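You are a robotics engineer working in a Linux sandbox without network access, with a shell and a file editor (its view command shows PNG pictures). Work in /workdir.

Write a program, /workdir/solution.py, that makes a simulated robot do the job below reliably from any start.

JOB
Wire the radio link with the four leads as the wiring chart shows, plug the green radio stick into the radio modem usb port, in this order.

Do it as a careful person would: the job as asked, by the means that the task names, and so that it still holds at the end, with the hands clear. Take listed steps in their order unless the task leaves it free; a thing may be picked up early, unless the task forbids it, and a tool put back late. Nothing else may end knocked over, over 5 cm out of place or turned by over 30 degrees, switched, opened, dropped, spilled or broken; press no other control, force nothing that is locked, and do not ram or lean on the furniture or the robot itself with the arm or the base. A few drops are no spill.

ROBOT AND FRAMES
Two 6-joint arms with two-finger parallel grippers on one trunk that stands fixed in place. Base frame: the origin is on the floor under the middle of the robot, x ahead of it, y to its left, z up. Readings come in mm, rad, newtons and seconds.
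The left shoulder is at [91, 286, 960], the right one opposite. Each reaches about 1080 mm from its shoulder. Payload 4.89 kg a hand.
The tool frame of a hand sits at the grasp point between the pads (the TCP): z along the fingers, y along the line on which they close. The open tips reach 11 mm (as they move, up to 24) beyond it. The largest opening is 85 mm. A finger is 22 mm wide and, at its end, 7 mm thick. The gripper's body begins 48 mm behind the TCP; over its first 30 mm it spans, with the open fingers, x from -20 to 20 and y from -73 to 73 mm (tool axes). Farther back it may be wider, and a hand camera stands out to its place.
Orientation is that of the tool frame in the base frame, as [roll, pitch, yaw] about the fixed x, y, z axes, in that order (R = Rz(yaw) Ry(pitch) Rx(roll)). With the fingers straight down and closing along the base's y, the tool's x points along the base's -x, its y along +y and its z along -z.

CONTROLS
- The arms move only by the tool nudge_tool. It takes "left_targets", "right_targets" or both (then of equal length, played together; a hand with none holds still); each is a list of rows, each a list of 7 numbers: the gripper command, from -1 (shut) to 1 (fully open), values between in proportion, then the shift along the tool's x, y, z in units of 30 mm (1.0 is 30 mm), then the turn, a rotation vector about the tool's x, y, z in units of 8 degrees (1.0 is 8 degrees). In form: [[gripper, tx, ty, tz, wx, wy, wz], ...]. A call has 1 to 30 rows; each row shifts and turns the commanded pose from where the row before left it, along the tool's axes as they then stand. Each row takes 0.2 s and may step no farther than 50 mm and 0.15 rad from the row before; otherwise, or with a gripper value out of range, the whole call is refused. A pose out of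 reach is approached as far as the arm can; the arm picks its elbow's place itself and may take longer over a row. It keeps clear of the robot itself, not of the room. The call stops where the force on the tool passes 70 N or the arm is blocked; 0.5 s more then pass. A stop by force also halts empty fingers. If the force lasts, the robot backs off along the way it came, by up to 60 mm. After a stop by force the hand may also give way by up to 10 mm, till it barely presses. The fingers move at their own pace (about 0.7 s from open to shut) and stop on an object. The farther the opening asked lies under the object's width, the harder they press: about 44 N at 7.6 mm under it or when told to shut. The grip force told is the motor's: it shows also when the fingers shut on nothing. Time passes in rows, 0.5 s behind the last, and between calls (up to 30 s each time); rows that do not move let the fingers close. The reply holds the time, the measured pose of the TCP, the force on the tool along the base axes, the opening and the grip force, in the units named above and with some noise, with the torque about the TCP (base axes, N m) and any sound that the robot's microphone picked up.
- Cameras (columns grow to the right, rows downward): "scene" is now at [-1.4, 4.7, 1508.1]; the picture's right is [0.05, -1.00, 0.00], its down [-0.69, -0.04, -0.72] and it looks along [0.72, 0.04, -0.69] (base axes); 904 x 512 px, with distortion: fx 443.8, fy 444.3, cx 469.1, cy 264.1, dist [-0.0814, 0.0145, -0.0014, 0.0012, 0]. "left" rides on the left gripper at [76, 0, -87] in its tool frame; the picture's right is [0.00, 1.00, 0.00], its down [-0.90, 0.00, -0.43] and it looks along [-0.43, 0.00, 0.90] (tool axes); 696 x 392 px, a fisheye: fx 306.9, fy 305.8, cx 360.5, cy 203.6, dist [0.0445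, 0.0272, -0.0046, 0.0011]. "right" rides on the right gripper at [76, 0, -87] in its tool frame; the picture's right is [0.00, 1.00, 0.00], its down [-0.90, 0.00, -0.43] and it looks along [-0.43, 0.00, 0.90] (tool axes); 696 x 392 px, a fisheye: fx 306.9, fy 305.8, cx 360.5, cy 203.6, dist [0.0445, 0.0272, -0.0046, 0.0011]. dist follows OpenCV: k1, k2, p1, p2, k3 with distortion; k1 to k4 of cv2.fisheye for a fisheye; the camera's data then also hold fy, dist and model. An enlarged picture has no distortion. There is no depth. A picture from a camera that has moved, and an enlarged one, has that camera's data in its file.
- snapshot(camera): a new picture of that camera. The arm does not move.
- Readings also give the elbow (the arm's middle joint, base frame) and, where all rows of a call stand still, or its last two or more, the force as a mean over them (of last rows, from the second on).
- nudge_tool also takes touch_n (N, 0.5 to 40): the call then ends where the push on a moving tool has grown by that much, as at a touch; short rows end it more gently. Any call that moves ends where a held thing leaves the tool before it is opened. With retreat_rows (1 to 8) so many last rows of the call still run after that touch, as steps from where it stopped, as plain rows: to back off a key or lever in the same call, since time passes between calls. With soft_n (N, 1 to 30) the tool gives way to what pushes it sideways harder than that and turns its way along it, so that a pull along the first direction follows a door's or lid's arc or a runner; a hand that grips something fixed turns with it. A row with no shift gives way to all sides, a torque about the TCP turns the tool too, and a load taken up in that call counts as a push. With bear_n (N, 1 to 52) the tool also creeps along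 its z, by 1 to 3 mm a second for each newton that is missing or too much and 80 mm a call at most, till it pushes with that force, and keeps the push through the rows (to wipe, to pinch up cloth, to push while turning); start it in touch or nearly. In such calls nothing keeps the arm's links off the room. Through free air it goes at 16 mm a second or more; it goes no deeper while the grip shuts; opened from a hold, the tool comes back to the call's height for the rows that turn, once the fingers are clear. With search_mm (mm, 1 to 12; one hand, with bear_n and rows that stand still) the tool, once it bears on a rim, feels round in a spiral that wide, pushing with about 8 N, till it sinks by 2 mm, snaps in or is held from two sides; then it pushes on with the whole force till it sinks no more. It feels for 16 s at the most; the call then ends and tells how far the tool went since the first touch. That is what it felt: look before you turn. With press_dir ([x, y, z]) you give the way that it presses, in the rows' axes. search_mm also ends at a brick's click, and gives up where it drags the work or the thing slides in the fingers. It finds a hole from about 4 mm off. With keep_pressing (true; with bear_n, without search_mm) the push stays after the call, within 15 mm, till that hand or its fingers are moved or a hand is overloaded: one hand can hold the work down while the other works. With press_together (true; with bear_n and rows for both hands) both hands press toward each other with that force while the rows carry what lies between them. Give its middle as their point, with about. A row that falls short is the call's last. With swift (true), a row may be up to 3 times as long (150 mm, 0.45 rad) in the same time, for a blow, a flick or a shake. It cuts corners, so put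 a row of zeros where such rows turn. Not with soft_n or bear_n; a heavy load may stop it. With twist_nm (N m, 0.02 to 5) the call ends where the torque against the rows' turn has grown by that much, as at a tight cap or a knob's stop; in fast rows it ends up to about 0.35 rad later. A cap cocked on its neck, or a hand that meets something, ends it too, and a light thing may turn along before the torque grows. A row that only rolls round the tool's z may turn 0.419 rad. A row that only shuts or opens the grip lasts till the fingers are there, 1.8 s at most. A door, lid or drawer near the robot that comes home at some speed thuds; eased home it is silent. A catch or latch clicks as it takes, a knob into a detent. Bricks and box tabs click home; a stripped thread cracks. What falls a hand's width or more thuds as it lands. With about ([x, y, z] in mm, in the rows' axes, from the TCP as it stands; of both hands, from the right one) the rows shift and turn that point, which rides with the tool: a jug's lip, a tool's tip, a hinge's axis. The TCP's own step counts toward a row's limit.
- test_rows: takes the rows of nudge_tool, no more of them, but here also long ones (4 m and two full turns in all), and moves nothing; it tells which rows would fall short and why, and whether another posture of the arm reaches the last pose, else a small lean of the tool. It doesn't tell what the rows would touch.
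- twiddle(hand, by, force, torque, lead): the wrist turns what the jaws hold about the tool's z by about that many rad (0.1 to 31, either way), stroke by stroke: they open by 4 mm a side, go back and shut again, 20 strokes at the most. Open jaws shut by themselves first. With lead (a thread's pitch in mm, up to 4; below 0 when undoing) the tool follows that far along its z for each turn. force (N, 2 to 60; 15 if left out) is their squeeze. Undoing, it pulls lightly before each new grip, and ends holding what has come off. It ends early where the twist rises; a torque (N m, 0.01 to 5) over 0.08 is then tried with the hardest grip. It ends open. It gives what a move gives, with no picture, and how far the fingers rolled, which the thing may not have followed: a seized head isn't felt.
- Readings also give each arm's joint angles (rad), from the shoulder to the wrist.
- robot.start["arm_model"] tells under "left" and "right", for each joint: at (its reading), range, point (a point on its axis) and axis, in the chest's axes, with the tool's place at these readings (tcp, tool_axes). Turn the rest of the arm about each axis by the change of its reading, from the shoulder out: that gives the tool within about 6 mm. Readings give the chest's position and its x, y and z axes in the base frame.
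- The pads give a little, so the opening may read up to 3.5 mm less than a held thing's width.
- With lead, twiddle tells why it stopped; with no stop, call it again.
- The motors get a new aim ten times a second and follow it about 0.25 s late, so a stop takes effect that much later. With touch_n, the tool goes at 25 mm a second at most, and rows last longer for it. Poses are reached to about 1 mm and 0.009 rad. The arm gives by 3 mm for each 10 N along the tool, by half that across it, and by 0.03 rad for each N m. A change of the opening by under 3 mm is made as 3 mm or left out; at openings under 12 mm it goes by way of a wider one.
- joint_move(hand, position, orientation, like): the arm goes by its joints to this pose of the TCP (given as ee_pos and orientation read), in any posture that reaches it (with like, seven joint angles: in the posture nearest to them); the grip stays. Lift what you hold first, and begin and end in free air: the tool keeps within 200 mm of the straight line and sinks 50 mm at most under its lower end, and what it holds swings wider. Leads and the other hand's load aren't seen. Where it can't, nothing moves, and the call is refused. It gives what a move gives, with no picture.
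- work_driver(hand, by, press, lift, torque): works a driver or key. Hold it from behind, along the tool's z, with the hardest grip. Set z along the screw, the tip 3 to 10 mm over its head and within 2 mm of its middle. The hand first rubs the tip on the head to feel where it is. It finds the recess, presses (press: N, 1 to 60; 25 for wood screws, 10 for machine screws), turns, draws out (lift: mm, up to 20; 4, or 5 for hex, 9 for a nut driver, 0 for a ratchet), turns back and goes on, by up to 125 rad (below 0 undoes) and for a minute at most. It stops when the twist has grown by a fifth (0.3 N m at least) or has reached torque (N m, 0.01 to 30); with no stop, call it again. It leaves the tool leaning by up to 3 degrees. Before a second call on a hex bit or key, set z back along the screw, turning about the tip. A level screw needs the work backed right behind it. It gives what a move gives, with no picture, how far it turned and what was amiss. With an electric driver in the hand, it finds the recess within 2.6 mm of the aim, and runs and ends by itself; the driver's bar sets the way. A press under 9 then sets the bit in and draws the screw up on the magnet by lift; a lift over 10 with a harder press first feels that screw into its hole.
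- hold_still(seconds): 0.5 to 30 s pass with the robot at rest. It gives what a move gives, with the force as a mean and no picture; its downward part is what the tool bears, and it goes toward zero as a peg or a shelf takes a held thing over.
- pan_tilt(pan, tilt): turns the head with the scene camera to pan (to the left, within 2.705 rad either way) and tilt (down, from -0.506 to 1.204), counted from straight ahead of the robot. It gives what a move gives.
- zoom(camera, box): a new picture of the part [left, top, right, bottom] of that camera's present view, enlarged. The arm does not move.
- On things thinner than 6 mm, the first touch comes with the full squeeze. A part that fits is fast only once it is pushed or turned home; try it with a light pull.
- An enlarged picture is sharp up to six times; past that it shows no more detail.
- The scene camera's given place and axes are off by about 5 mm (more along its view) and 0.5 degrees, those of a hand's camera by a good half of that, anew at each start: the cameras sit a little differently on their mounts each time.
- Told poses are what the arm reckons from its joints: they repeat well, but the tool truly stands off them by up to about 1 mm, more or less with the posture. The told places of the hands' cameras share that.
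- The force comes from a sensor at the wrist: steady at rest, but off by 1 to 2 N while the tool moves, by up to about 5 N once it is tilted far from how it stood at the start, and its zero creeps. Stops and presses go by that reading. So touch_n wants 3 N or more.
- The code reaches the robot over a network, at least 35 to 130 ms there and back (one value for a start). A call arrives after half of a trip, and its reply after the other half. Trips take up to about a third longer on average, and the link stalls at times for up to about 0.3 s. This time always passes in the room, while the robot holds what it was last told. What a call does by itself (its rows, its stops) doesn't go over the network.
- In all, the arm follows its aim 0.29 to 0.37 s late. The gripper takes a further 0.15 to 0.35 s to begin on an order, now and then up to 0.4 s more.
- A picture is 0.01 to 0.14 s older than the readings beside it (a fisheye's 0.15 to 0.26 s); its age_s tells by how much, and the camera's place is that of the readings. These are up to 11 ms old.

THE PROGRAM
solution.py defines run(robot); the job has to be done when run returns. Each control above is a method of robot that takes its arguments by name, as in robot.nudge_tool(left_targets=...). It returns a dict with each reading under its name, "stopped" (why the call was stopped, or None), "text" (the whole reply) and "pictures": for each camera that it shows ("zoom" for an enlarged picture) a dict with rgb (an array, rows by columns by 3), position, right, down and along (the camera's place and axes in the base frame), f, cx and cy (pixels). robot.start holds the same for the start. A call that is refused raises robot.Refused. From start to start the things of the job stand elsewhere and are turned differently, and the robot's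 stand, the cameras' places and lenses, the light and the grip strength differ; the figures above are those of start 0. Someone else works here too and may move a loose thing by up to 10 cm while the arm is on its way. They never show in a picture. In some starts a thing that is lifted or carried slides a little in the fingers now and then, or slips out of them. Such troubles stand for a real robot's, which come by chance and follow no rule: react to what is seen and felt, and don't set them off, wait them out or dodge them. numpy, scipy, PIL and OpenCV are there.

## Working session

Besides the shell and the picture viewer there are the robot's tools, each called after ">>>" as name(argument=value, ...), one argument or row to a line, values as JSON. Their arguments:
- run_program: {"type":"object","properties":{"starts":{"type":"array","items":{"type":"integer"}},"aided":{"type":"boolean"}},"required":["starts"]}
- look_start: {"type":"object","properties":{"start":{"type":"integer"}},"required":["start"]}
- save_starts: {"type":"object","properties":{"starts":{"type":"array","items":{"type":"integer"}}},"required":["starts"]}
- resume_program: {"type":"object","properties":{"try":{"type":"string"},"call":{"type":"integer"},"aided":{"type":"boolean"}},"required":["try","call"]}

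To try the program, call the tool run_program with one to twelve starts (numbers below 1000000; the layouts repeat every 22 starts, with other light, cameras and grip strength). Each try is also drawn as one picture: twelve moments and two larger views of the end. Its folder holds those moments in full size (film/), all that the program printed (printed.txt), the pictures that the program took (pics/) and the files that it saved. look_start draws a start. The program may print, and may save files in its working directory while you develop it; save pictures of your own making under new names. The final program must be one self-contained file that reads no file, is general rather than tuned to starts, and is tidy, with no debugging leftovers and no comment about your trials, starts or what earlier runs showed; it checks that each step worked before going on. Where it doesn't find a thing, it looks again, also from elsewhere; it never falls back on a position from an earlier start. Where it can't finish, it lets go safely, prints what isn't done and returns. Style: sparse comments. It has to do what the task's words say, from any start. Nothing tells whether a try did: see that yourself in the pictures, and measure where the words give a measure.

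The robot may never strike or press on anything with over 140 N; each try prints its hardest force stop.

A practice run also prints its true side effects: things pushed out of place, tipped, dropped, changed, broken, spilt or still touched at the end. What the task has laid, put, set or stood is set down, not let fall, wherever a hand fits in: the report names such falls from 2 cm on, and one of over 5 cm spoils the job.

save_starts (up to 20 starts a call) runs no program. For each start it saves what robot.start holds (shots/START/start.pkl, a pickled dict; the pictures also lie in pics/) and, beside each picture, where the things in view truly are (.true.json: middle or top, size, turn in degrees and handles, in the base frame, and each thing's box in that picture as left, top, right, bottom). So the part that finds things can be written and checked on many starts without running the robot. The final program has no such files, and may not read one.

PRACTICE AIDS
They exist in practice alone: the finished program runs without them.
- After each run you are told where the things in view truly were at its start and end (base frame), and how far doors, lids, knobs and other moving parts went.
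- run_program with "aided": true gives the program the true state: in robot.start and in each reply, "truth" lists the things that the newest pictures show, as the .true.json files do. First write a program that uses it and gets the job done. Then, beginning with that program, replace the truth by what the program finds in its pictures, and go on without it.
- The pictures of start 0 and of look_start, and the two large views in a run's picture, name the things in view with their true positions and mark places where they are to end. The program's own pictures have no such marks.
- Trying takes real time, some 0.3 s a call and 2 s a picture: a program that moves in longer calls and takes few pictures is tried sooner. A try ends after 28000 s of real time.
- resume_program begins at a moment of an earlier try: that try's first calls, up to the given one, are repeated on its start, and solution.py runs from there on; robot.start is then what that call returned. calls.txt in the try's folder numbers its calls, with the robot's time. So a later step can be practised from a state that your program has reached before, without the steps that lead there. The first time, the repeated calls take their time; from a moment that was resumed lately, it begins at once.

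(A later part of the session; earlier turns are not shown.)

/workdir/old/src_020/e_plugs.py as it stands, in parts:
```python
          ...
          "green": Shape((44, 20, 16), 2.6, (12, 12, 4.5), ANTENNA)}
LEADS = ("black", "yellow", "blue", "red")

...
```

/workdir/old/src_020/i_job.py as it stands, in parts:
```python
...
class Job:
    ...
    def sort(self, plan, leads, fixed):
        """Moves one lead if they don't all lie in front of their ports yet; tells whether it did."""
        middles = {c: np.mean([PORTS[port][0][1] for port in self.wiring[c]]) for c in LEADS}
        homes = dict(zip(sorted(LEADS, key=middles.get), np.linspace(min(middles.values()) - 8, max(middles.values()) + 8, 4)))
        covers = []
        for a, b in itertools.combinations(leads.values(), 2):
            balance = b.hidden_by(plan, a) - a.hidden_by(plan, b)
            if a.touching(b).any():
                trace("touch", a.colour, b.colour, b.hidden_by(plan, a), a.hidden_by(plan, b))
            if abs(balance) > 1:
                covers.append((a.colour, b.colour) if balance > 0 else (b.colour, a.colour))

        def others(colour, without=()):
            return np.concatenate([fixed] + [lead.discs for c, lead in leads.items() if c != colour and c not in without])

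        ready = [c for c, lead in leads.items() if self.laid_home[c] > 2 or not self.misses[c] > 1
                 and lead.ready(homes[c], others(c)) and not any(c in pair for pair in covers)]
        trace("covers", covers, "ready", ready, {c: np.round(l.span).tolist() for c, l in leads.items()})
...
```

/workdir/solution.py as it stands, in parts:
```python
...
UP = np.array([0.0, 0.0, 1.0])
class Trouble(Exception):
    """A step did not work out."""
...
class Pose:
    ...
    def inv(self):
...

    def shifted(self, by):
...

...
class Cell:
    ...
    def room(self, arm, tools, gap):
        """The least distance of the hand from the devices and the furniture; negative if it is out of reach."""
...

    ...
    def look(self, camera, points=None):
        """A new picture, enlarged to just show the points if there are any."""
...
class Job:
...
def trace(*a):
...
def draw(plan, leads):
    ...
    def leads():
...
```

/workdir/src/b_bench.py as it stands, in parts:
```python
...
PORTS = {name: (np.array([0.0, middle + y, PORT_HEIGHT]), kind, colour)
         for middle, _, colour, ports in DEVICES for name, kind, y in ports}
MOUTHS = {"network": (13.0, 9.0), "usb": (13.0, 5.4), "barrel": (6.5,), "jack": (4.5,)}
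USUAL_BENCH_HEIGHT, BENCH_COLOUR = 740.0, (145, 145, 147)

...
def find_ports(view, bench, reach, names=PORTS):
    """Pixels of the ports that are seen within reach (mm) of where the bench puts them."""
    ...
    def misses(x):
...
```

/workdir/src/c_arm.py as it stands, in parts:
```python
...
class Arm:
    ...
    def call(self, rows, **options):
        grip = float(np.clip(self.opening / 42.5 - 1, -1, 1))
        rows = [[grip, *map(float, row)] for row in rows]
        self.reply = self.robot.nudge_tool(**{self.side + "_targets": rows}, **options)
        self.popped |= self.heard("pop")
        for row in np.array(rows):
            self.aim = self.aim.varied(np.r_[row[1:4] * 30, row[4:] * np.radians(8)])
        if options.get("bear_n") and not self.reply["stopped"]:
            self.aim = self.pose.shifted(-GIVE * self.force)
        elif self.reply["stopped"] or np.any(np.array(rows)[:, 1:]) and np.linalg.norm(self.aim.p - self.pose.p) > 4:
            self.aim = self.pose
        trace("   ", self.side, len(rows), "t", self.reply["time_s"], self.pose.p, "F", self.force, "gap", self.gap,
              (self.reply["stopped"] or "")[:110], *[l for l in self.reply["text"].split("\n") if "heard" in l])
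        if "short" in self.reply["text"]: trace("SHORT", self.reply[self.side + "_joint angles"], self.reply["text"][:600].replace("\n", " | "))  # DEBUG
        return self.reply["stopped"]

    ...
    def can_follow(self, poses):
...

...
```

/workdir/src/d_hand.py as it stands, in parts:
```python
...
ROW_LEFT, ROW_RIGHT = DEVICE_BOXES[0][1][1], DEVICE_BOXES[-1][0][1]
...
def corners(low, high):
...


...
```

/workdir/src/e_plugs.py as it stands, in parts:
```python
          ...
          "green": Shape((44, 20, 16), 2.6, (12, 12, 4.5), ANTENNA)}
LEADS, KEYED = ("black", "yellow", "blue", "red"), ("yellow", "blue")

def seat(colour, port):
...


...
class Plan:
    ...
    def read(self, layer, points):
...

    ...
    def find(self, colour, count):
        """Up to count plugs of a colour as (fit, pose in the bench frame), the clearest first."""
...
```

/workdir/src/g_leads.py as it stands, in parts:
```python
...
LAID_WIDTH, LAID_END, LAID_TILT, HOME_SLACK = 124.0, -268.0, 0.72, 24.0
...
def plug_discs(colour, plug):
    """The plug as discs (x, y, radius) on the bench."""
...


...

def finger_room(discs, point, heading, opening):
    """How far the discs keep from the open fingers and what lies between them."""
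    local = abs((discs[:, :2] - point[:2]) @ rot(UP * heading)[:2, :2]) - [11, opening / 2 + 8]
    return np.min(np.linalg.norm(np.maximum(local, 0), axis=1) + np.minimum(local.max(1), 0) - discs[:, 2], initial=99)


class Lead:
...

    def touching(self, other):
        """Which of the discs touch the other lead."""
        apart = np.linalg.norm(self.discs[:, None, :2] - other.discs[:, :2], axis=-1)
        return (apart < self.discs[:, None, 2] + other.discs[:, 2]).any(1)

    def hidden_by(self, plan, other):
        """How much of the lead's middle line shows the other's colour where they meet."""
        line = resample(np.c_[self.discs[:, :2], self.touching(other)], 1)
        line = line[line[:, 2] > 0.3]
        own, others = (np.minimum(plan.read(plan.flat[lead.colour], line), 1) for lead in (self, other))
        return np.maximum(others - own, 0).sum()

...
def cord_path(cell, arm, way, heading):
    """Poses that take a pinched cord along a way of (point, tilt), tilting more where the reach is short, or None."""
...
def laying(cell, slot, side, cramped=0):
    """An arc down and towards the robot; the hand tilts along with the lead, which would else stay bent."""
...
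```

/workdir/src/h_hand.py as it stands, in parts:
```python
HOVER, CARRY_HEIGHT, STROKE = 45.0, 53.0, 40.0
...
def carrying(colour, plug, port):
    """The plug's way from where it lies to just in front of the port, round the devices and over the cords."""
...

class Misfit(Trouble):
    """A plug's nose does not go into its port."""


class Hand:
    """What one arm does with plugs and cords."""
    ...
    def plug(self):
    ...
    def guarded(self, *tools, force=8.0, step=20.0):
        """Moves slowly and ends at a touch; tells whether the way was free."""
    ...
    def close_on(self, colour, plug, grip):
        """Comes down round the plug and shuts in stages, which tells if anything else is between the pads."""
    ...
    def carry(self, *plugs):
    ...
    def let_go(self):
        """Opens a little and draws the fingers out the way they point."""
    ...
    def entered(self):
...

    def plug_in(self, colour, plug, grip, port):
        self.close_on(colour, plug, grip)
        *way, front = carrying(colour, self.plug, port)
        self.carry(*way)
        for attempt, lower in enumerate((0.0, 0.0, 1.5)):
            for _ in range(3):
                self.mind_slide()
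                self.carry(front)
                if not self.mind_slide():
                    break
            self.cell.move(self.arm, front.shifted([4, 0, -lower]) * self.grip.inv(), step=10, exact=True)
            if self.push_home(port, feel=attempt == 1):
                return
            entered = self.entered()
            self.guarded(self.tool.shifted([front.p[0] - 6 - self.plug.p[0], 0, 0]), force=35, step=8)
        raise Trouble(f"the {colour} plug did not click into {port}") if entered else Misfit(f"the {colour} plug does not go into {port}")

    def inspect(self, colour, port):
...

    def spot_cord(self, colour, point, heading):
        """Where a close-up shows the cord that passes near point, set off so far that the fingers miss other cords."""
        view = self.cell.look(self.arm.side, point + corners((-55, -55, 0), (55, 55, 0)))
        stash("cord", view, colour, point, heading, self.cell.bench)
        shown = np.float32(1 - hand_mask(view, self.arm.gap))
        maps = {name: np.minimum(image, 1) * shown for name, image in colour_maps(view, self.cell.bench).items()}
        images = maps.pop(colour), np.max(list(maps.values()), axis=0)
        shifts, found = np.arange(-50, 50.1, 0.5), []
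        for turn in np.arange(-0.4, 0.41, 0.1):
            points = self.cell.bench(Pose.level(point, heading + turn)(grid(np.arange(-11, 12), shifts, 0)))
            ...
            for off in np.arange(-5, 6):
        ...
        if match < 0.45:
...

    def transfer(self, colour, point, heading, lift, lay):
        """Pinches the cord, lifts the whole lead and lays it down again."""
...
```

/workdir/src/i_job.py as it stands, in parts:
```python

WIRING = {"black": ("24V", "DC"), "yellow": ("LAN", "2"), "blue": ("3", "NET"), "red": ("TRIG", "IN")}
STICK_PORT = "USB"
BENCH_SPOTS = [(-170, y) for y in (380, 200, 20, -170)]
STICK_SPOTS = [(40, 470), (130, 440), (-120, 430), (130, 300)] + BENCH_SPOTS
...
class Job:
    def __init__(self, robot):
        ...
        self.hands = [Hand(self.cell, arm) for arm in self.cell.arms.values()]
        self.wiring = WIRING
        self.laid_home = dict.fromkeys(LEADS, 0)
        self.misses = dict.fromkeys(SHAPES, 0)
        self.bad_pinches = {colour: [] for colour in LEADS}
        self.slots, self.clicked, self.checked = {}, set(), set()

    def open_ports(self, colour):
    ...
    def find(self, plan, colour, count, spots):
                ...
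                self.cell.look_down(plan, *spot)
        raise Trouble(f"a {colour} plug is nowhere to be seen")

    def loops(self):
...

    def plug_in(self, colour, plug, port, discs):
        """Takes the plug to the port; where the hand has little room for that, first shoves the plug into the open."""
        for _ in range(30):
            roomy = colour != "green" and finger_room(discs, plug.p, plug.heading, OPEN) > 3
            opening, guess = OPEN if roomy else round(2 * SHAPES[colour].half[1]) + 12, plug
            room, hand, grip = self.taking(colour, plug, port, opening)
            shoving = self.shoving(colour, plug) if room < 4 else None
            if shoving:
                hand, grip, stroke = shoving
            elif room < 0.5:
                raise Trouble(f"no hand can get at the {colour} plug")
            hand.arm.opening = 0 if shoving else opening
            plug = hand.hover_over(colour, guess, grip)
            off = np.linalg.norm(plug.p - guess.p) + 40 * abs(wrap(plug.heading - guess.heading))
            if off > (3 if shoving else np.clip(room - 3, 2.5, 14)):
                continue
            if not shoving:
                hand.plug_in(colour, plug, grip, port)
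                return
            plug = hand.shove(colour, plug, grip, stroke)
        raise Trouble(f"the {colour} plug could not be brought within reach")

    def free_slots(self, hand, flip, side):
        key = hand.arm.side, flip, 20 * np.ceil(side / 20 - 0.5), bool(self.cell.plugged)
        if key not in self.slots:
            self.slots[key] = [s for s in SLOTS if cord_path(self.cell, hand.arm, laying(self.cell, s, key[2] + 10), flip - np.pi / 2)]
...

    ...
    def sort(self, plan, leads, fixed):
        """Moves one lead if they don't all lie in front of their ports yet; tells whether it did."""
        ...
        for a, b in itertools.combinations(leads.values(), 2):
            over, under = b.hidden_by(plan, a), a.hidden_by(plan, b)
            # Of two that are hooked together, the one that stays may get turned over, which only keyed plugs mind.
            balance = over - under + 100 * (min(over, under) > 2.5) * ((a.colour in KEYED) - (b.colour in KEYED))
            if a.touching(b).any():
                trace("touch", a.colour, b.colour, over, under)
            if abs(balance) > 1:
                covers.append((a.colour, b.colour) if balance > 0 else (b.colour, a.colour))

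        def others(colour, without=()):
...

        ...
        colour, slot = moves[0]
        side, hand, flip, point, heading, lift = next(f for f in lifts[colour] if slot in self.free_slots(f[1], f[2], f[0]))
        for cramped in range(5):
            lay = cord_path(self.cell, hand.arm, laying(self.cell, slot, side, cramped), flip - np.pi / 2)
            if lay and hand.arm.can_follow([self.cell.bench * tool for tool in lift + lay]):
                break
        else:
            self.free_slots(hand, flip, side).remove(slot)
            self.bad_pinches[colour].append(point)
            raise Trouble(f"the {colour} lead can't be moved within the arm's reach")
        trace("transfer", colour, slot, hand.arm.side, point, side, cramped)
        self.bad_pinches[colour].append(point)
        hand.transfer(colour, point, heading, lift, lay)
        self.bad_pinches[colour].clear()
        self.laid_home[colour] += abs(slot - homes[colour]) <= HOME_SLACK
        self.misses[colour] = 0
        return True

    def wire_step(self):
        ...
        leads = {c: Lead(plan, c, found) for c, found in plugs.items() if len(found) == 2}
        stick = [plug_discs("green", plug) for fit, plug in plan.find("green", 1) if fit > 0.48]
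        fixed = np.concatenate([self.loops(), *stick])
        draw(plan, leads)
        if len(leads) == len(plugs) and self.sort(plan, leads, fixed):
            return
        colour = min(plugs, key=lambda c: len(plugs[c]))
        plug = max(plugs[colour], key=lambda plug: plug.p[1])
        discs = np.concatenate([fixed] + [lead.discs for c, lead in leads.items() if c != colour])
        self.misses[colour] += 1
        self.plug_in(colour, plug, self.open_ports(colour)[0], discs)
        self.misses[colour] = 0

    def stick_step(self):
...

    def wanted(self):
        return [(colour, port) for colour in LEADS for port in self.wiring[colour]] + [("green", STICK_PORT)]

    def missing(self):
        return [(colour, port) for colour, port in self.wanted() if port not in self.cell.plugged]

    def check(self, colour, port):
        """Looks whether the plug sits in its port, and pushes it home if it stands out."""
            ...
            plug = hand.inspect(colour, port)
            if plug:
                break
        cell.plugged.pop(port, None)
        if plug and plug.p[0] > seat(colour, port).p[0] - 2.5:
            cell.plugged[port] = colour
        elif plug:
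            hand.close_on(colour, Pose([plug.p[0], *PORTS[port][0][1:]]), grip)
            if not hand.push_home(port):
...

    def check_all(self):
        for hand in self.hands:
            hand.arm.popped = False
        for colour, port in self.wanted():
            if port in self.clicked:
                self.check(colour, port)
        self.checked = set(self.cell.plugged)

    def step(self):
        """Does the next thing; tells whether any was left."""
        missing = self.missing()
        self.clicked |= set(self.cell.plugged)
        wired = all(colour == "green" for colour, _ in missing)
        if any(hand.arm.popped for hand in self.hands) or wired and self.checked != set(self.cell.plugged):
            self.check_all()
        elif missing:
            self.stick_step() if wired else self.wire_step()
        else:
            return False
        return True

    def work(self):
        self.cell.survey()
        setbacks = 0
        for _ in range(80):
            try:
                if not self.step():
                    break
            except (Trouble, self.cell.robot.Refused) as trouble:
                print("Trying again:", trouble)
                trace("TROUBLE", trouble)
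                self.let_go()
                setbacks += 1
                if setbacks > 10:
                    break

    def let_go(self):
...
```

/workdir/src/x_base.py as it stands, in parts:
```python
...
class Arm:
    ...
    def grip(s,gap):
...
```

```bash
cd /workdir && python3 - <<'E'
def sub(p, *pairs):
    s=open(p).read()
    for a,b in pairs:
        assert s.count(a)==1,(p,a,s.count(a))
        s=s.replace(a,b)
    open(p,'w').write(s)
sub('src/e_plugs.py',('''LEADS, KEYED = ("black", "yellow", "blue", "red"), ("yellow", "blue")''','''LEADS = ("black", "yellow", "blue", "red")'''))
sub('src/h_hand.py',('''class Misfit(Trouble):
    """A plug's nose does not go into its port."""


''',''),
('''    def plug_in(self, colour, plug, grip, port):
        self.close_on(colour, plug, grip)
        *way, front = carrying(colour, self.plug, port)
''','''    def plug_in(self, port):
        *way, front = carrying(self.colour, self.plug, port)
'''),
('''            entered = self.entered()
''',''),
('''        raise Trouble(f"the {colour} plug did not click into {port}") if entered else Misfit(f"the {colour} plug does not go into {port}")
''','''        raise Trouble(f"the {self.colour} plug did not click into {port}")

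    def set_down(self, place):
        self.carry(*carrying(self.colour, self.plug, STICK_PORT)[:3], Pose([*place.p[:2], CARRY_HEIGHT]))
        self.guarded(place.shifted(UP * -1) * self.grip.inv(), force=4, step=8)
        self.let_go()
'''),
('''    def spot_cord(''','''    def sees_empty(self, port):
        view = self.cell.look(self.arm.side, PORTS[port][0] + corners((0, -30, -25), (0, 30, 25)))
        return port in find_ports(view, self.cell.bench, 4, [port])

    def spot_cord('''))
sub('src/d_hand.py',)
sub('src/b_bench.py',('''USUAL_BENCH_HEIGHT,''','''WIRING = {"black": ("24V", "DC"), "yellow": ("LAN", "2"), "blue": ("3", "NET"), "red": ("TRIG", "IN")}  # as on the chart
STICK_PORT = "USB"
USUAL_BENCH_HEIGHT,''')) if False else None
s=open('src/b_bench.py').read()
s=s.replace('''USUAL_BENCH_HEIGHT, BENCH_COLOUR =''','''WIRING = {"black": ("24V", "DC"), "yellow": ("LAN", "2"), "blue": ("3", "NET"), "red": ("TRIG", "IN")}  # as on the chart
STICK_PORT = "USB"
USUAL_BENCH_HEIGHT, BENCH_COLOUR =''')
open('src/b_bench.py','w').write(s)
sub('src/i_job.py',
('''WIRING = {"black": ("24V", "DC"), "yellow": ("LAN", "2"), "blue": ("3", "NET"), "red": ("TRIG", "IN")}
STICK_PORT = "USB"
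''','''STEPS = [(colour, port) for colour in LEADS for port in WIRING[colour]] + [("green", STICK_PORT)]
'''),
('''        self.wiring = WIRING
''',''),
('''        self.slots, self.clicked, self.checked = {}, set(), set()''','''        self.slots, self.unsure, self.checked = {}, [], False'''),
('''        raise Trouble(f"a {colour} plug is nowhere to be seen")''','''        self.unsure += [step for step in self.missing() if step[0] == colour]
        raise Trouble(f"a {colour} plug is nowhere to be seen")'''),
('''    def plug_in(self, colour, plug, port, discs):
        """Takes the plug to the port; where the hand has little room for that, first shoves the plug into the open."""''',
'''    def take(self, colour, plug, port, discs):
        """Grips the plug and tells with which hand; where that has little room, first shoves the plug into the open."""'''),
('''                hand.plug_in(colour, plug, grip, port)
                return
''','''                hand.close_on(colour, plug, grip)
                return hand
'''),
('''    def free_slots(''','''    def plug_in(self, colour, plug, port, discs):
        self.misses[colour] += 1
        hand = self.take(colour, plug, port, discs)
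        self.unsure, self.checked = [(colour, port)], False
        hand.plug_in(port)
        self.unsure, self.misses[colour] = [], 0

    def clear_stick(self, stick, leads):
        """Sets the stick aside if it lies in the way of the leads; tells whether it did."""
        own = plug_discs("green", stick)
        discs = np.concatenate([self.loops()] + [lead.discs for lead in leads.values()])
        if not (touching(own, discs).any() or ((own[:, 0] < 0) & (own[:, 1] < ROW_LEFT - 25)).any()):
            return False
        hand = self.take("green", stick, STICK_PORT, discs)
        places = [Pose([x, y, stick.p[2]]) for x in range(-20, -240, -20) for y in (ROW_LEFT + 85, ROW_LEFT + 60)]
        places = [place for place in places if self.cell.room(hand.arm, [place * hand.grip.inv()], 32) > 4]
        hand.set_down(max(places, default=stick, key=lambda place: min(
            15, *(finger_room(discs, place([x, 0, 0]), 0, 32) for x in range(-40, 31, 10)))))
        return True

    def free_slots('''),
('''            over, under = b.hidden_by(plan, a), a.hidden_by(plan, b)
            # Of two that are hooked together, the one that stays may get turned over, which only keyed plugs mind.
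            balance = over - under + 100 * (min(over, under) > 2.5) * ((a.colour in KEYED) - (b.colour in KEYED))
            if a.touching(b).any():
                trace("touch", a.colour, b.colour, over, under)
''','''            balance = b.hidden_by(plan, a) - a.hidden_by(plan, b)
            if touching(a.discs, b.discs).any():  # DEBUG
                trace("touch", a.colour, b.colour, b.hidden_by(plan, a), a.hidden_by(plan, b))  # DEBUG
'''),
('''        side, hand, flip, point, heading, lift = next(f for f in lifts[colour] if slot in self.free_slots(f[1], f[2], f[0]))
        for cramped in range(5):
            lay = cord_path(self.cell, hand.arm, laying(self.cell, slot, side, cramped), flip - np.pi / 2)
            if lay and hand.arm.can_follow([self.cell.bench * tool for tool in lift + lay]):
                break
        else:
            self.free_slots(hand, flip, side).remove(slot)
            self.bad_pinches[colour].append(point)
            raise Trouble(f"the {colour} lead can't be moved within the arm's reach")
        trace("transfer", colour, slot, hand.arm.side, point, side, cramped)
        self.bad_pinches[colour].append(point)
        hand.transfer(colour, point, heading, lift, lay)
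        self.bad_pinches[colour].clear()
        self.laid_home[colour] += abs(slot - homes[colour]) <= HOME_SLACK
        self.misses[colour] = 0
        return True
''','''        self.move_lead(colour, slot, lifts[colour])
        self.laid_home[colour] += abs(slot - homes[colour]) <= HOME_SLACK
        self.misses[colour] = 0
        return True

    def move_lead(self, colour, slot, lifts):
        lifts = [(side, hand, flip, *rest) for side, hand, flip, *rest in lifts if slot in self.free_slots(hand, flip, side)]
        for (side, hand, flip, point, heading, lift), cramped in itertools.product(lifts, range(5)):
            lay = cord_path(self.cell, hand.arm, laying(self.cell, slot, side, cramped), flip - np.pi / 2)
            if lay and hand.arm.can_follow([self.cell.bench * tool for tool in lift + lay]):
                trace("transfer", colour, slot, hand.arm.side, point, side, cramped)
                self.bad_pinches[colour].append(point)
                hand.transfer(colour, point, heading, lift, lay)
                self.bad_pinches[colour].clear()
                return
        for side, hand, flip, point, *_ in lifts:
            self.slots[self.slots_key(hand, flip, side)] = [s for s in self.free_slots(hand, flip, side) if s != slot]
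            self.bad_pinches[colour].append(point)
        raise Trouble(f"the {colour} lead can't be moved within the arms' reach")
'''),
('''    def free_slots(self, hand, flip, side):
        key = hand.arm.side, flip, 20 * np.ceil(side / 20 - 0.5), bool(self.cell.plugged)
''','''    def slots_key(self, hand, flip, side):
        return hand.arm.side, flip, 20 * np.ceil(side / 20 - 0.5), bool(self.cell.plugged)

    def free_slots(self, hand, flip, side):
        key = self.slots_key(hand, flip, side)
'''),
('''        stick = [plug_discs("green", plug) for fit, plug in plan.find("green", 1) if fit > 0.48]
        fixed = np.concatenate([self.loops(), *stick])
        draw(plan, leads)
        if len(leads) == len(plugs) and self.sort(plan, leads, fixed):
            return
''','''        sticks = [plug for fit, plug in plan.find("green", 1) if fit > 0.48 and STICK_PORT not in self.cell.plugged]
        fixed = np.concatenate([self.loops()] + [plug_discs("green", stick) for stick in sticks])
        draw(plan, leads)
        if len(leads) == len(plugs) and (any(self.clear_stick(s, leads) for s in sticks) or self.sort(plan, leads, fixed)):
            return
'''),
('''        self.misses[colour] += 1
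        self.plug_in(colour, plug, self.open_ports(colour)[0], discs)
        self.misses[colour] = 0
''','''        self.plug_in(colour, plug, self.open_ports(colour)[0], discs)
'''),
('''    def wanted(self):
        return [(colour, port) for colour in LEADS for port in self.wiring[colour]] + [("green", STICK_PORT)]

''',''),
('''for colour, port in self.wanted() if port not in''','''for colour, port in STEPS if port not in'''),
('''            if plug:
                break
        cell.plugged.pop(port, None)
        if plug and plug.p[0] > seat(colour, port).p[0] - 2.5:
            cell.plugged[port] = colour
        elif plug:
''','''            if plug or hand.sees_empty(port):
                cell.plugged.pop(port, None)
                break
        if plug and plug.p[0] > seat(colour, port).p[0] - 2.5:
            cell.plugged[port] = colour
        elif plug:
            self.unsure.append((colour, port))
'''),
('''    def check_all(self):
        for hand in self.hands:
            hand.arm.popped = False
        for colour, port in self.wanted():
            if port in self.clicked:
                self.check(colour, port)
        self.checked = set(self.cell.plugged)

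''',''),
('''        self.clicked |= set(self.cell.plugged)
        wired = all(colour == "green" for colour, _ in missing)
        if any(hand.arm.popped for hand in self.hands) or wired and self.checked != set(self.cell.plugged):
            self.check_all()
        elif missing:
''','''        wired = all(colour == "green" for colour, _ in missing)
        if any(hand.arm.popped for hand in self.hands) or wired and not self.checked:
            self.unsure, self.checked = [step for step in STEPS if step not in missing or step in self.unsure], True
            for hand in self.hands:
                hand.arm.popped = False
        if self.unsure:
            self.check(*self.unsure.pop(0))
        elif missing:
'''),
('''        setbacks = 0
        for _ in range(80):
            try:
                if not self.step():
                    break
            except (Trouble, self.cell.robot.Refused) as trouble:
                print("Trying again:", trouble)
                trace("TROUBLE", trouble)
                self.let_go()
                setbacks += 1
                if setbacks > 10:
                    break
''','''        setbacks, tidy = 0, True
        for _ in range(130):
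            try:
                if not tidy:
                    self.let_go()
                tidy = True
                if not self.step():
                    break
            except (Trouble, self.cell.robot.Refused) as trouble:
                print("Setback:", trouble)
                trace("TROUBLE", trouble)
                setbacks, tidy = setbacks + 1, False
                if setbacks > 14:
                    break
'''))
s=open('src/i_job.py').read().replace('self.wiring','WIRING'); open('src/i_job.py','w').write(s)
sub('src/g_leads.py',('''    def touching(self, other):
        """Which of the discs touch the other lead."""
        apart = np.linalg.norm(self.discs[:, None, :2] - other.discs[:, :2], axis=-1)
        return (apart < self.discs[:, None, 2] + other.discs[:, 2]).any(1)

''',''),('self.touching(other)','touching(self.discs, other.discs)'),
('''def finger_room(''','''def touching(discs, others):
    """Which of the discs touch one of the others."""
    return (np.linalg.norm(discs[:, None, :2] - others[:, :2], axis=-1) < discs[:, None, 2] + others[:, 2]).any(1)


def finger_room('''))
sub('src/c_arm.py',('''if "short" in self.reply["text"]''','''if "fell short" in self.reply["text"] or "left the" in self.reply["text"] or "slid" in self.reply["text"]'''))
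E
./build.sh && grep -n "KEYED\|Misfit\|\.wiring\|wanted\|clicked" solution.py
```

```text
1200:        """Pushes the held plug along its axis; tells whether it clicked home."""
1209:        """Pushes the nose into the port, feeling for it if need be, and then home; tells whether it clicked."""
1211:        clicked = not feel and self.press(LIGHT_PUSH)
1212:        if not clicked and not self.entered():
1213:            clicked = self.press(LIGHT_PUSH, search_mm=4)
1214:        if clicked or self.entered() and self.press(FIRM_PUSH):
```

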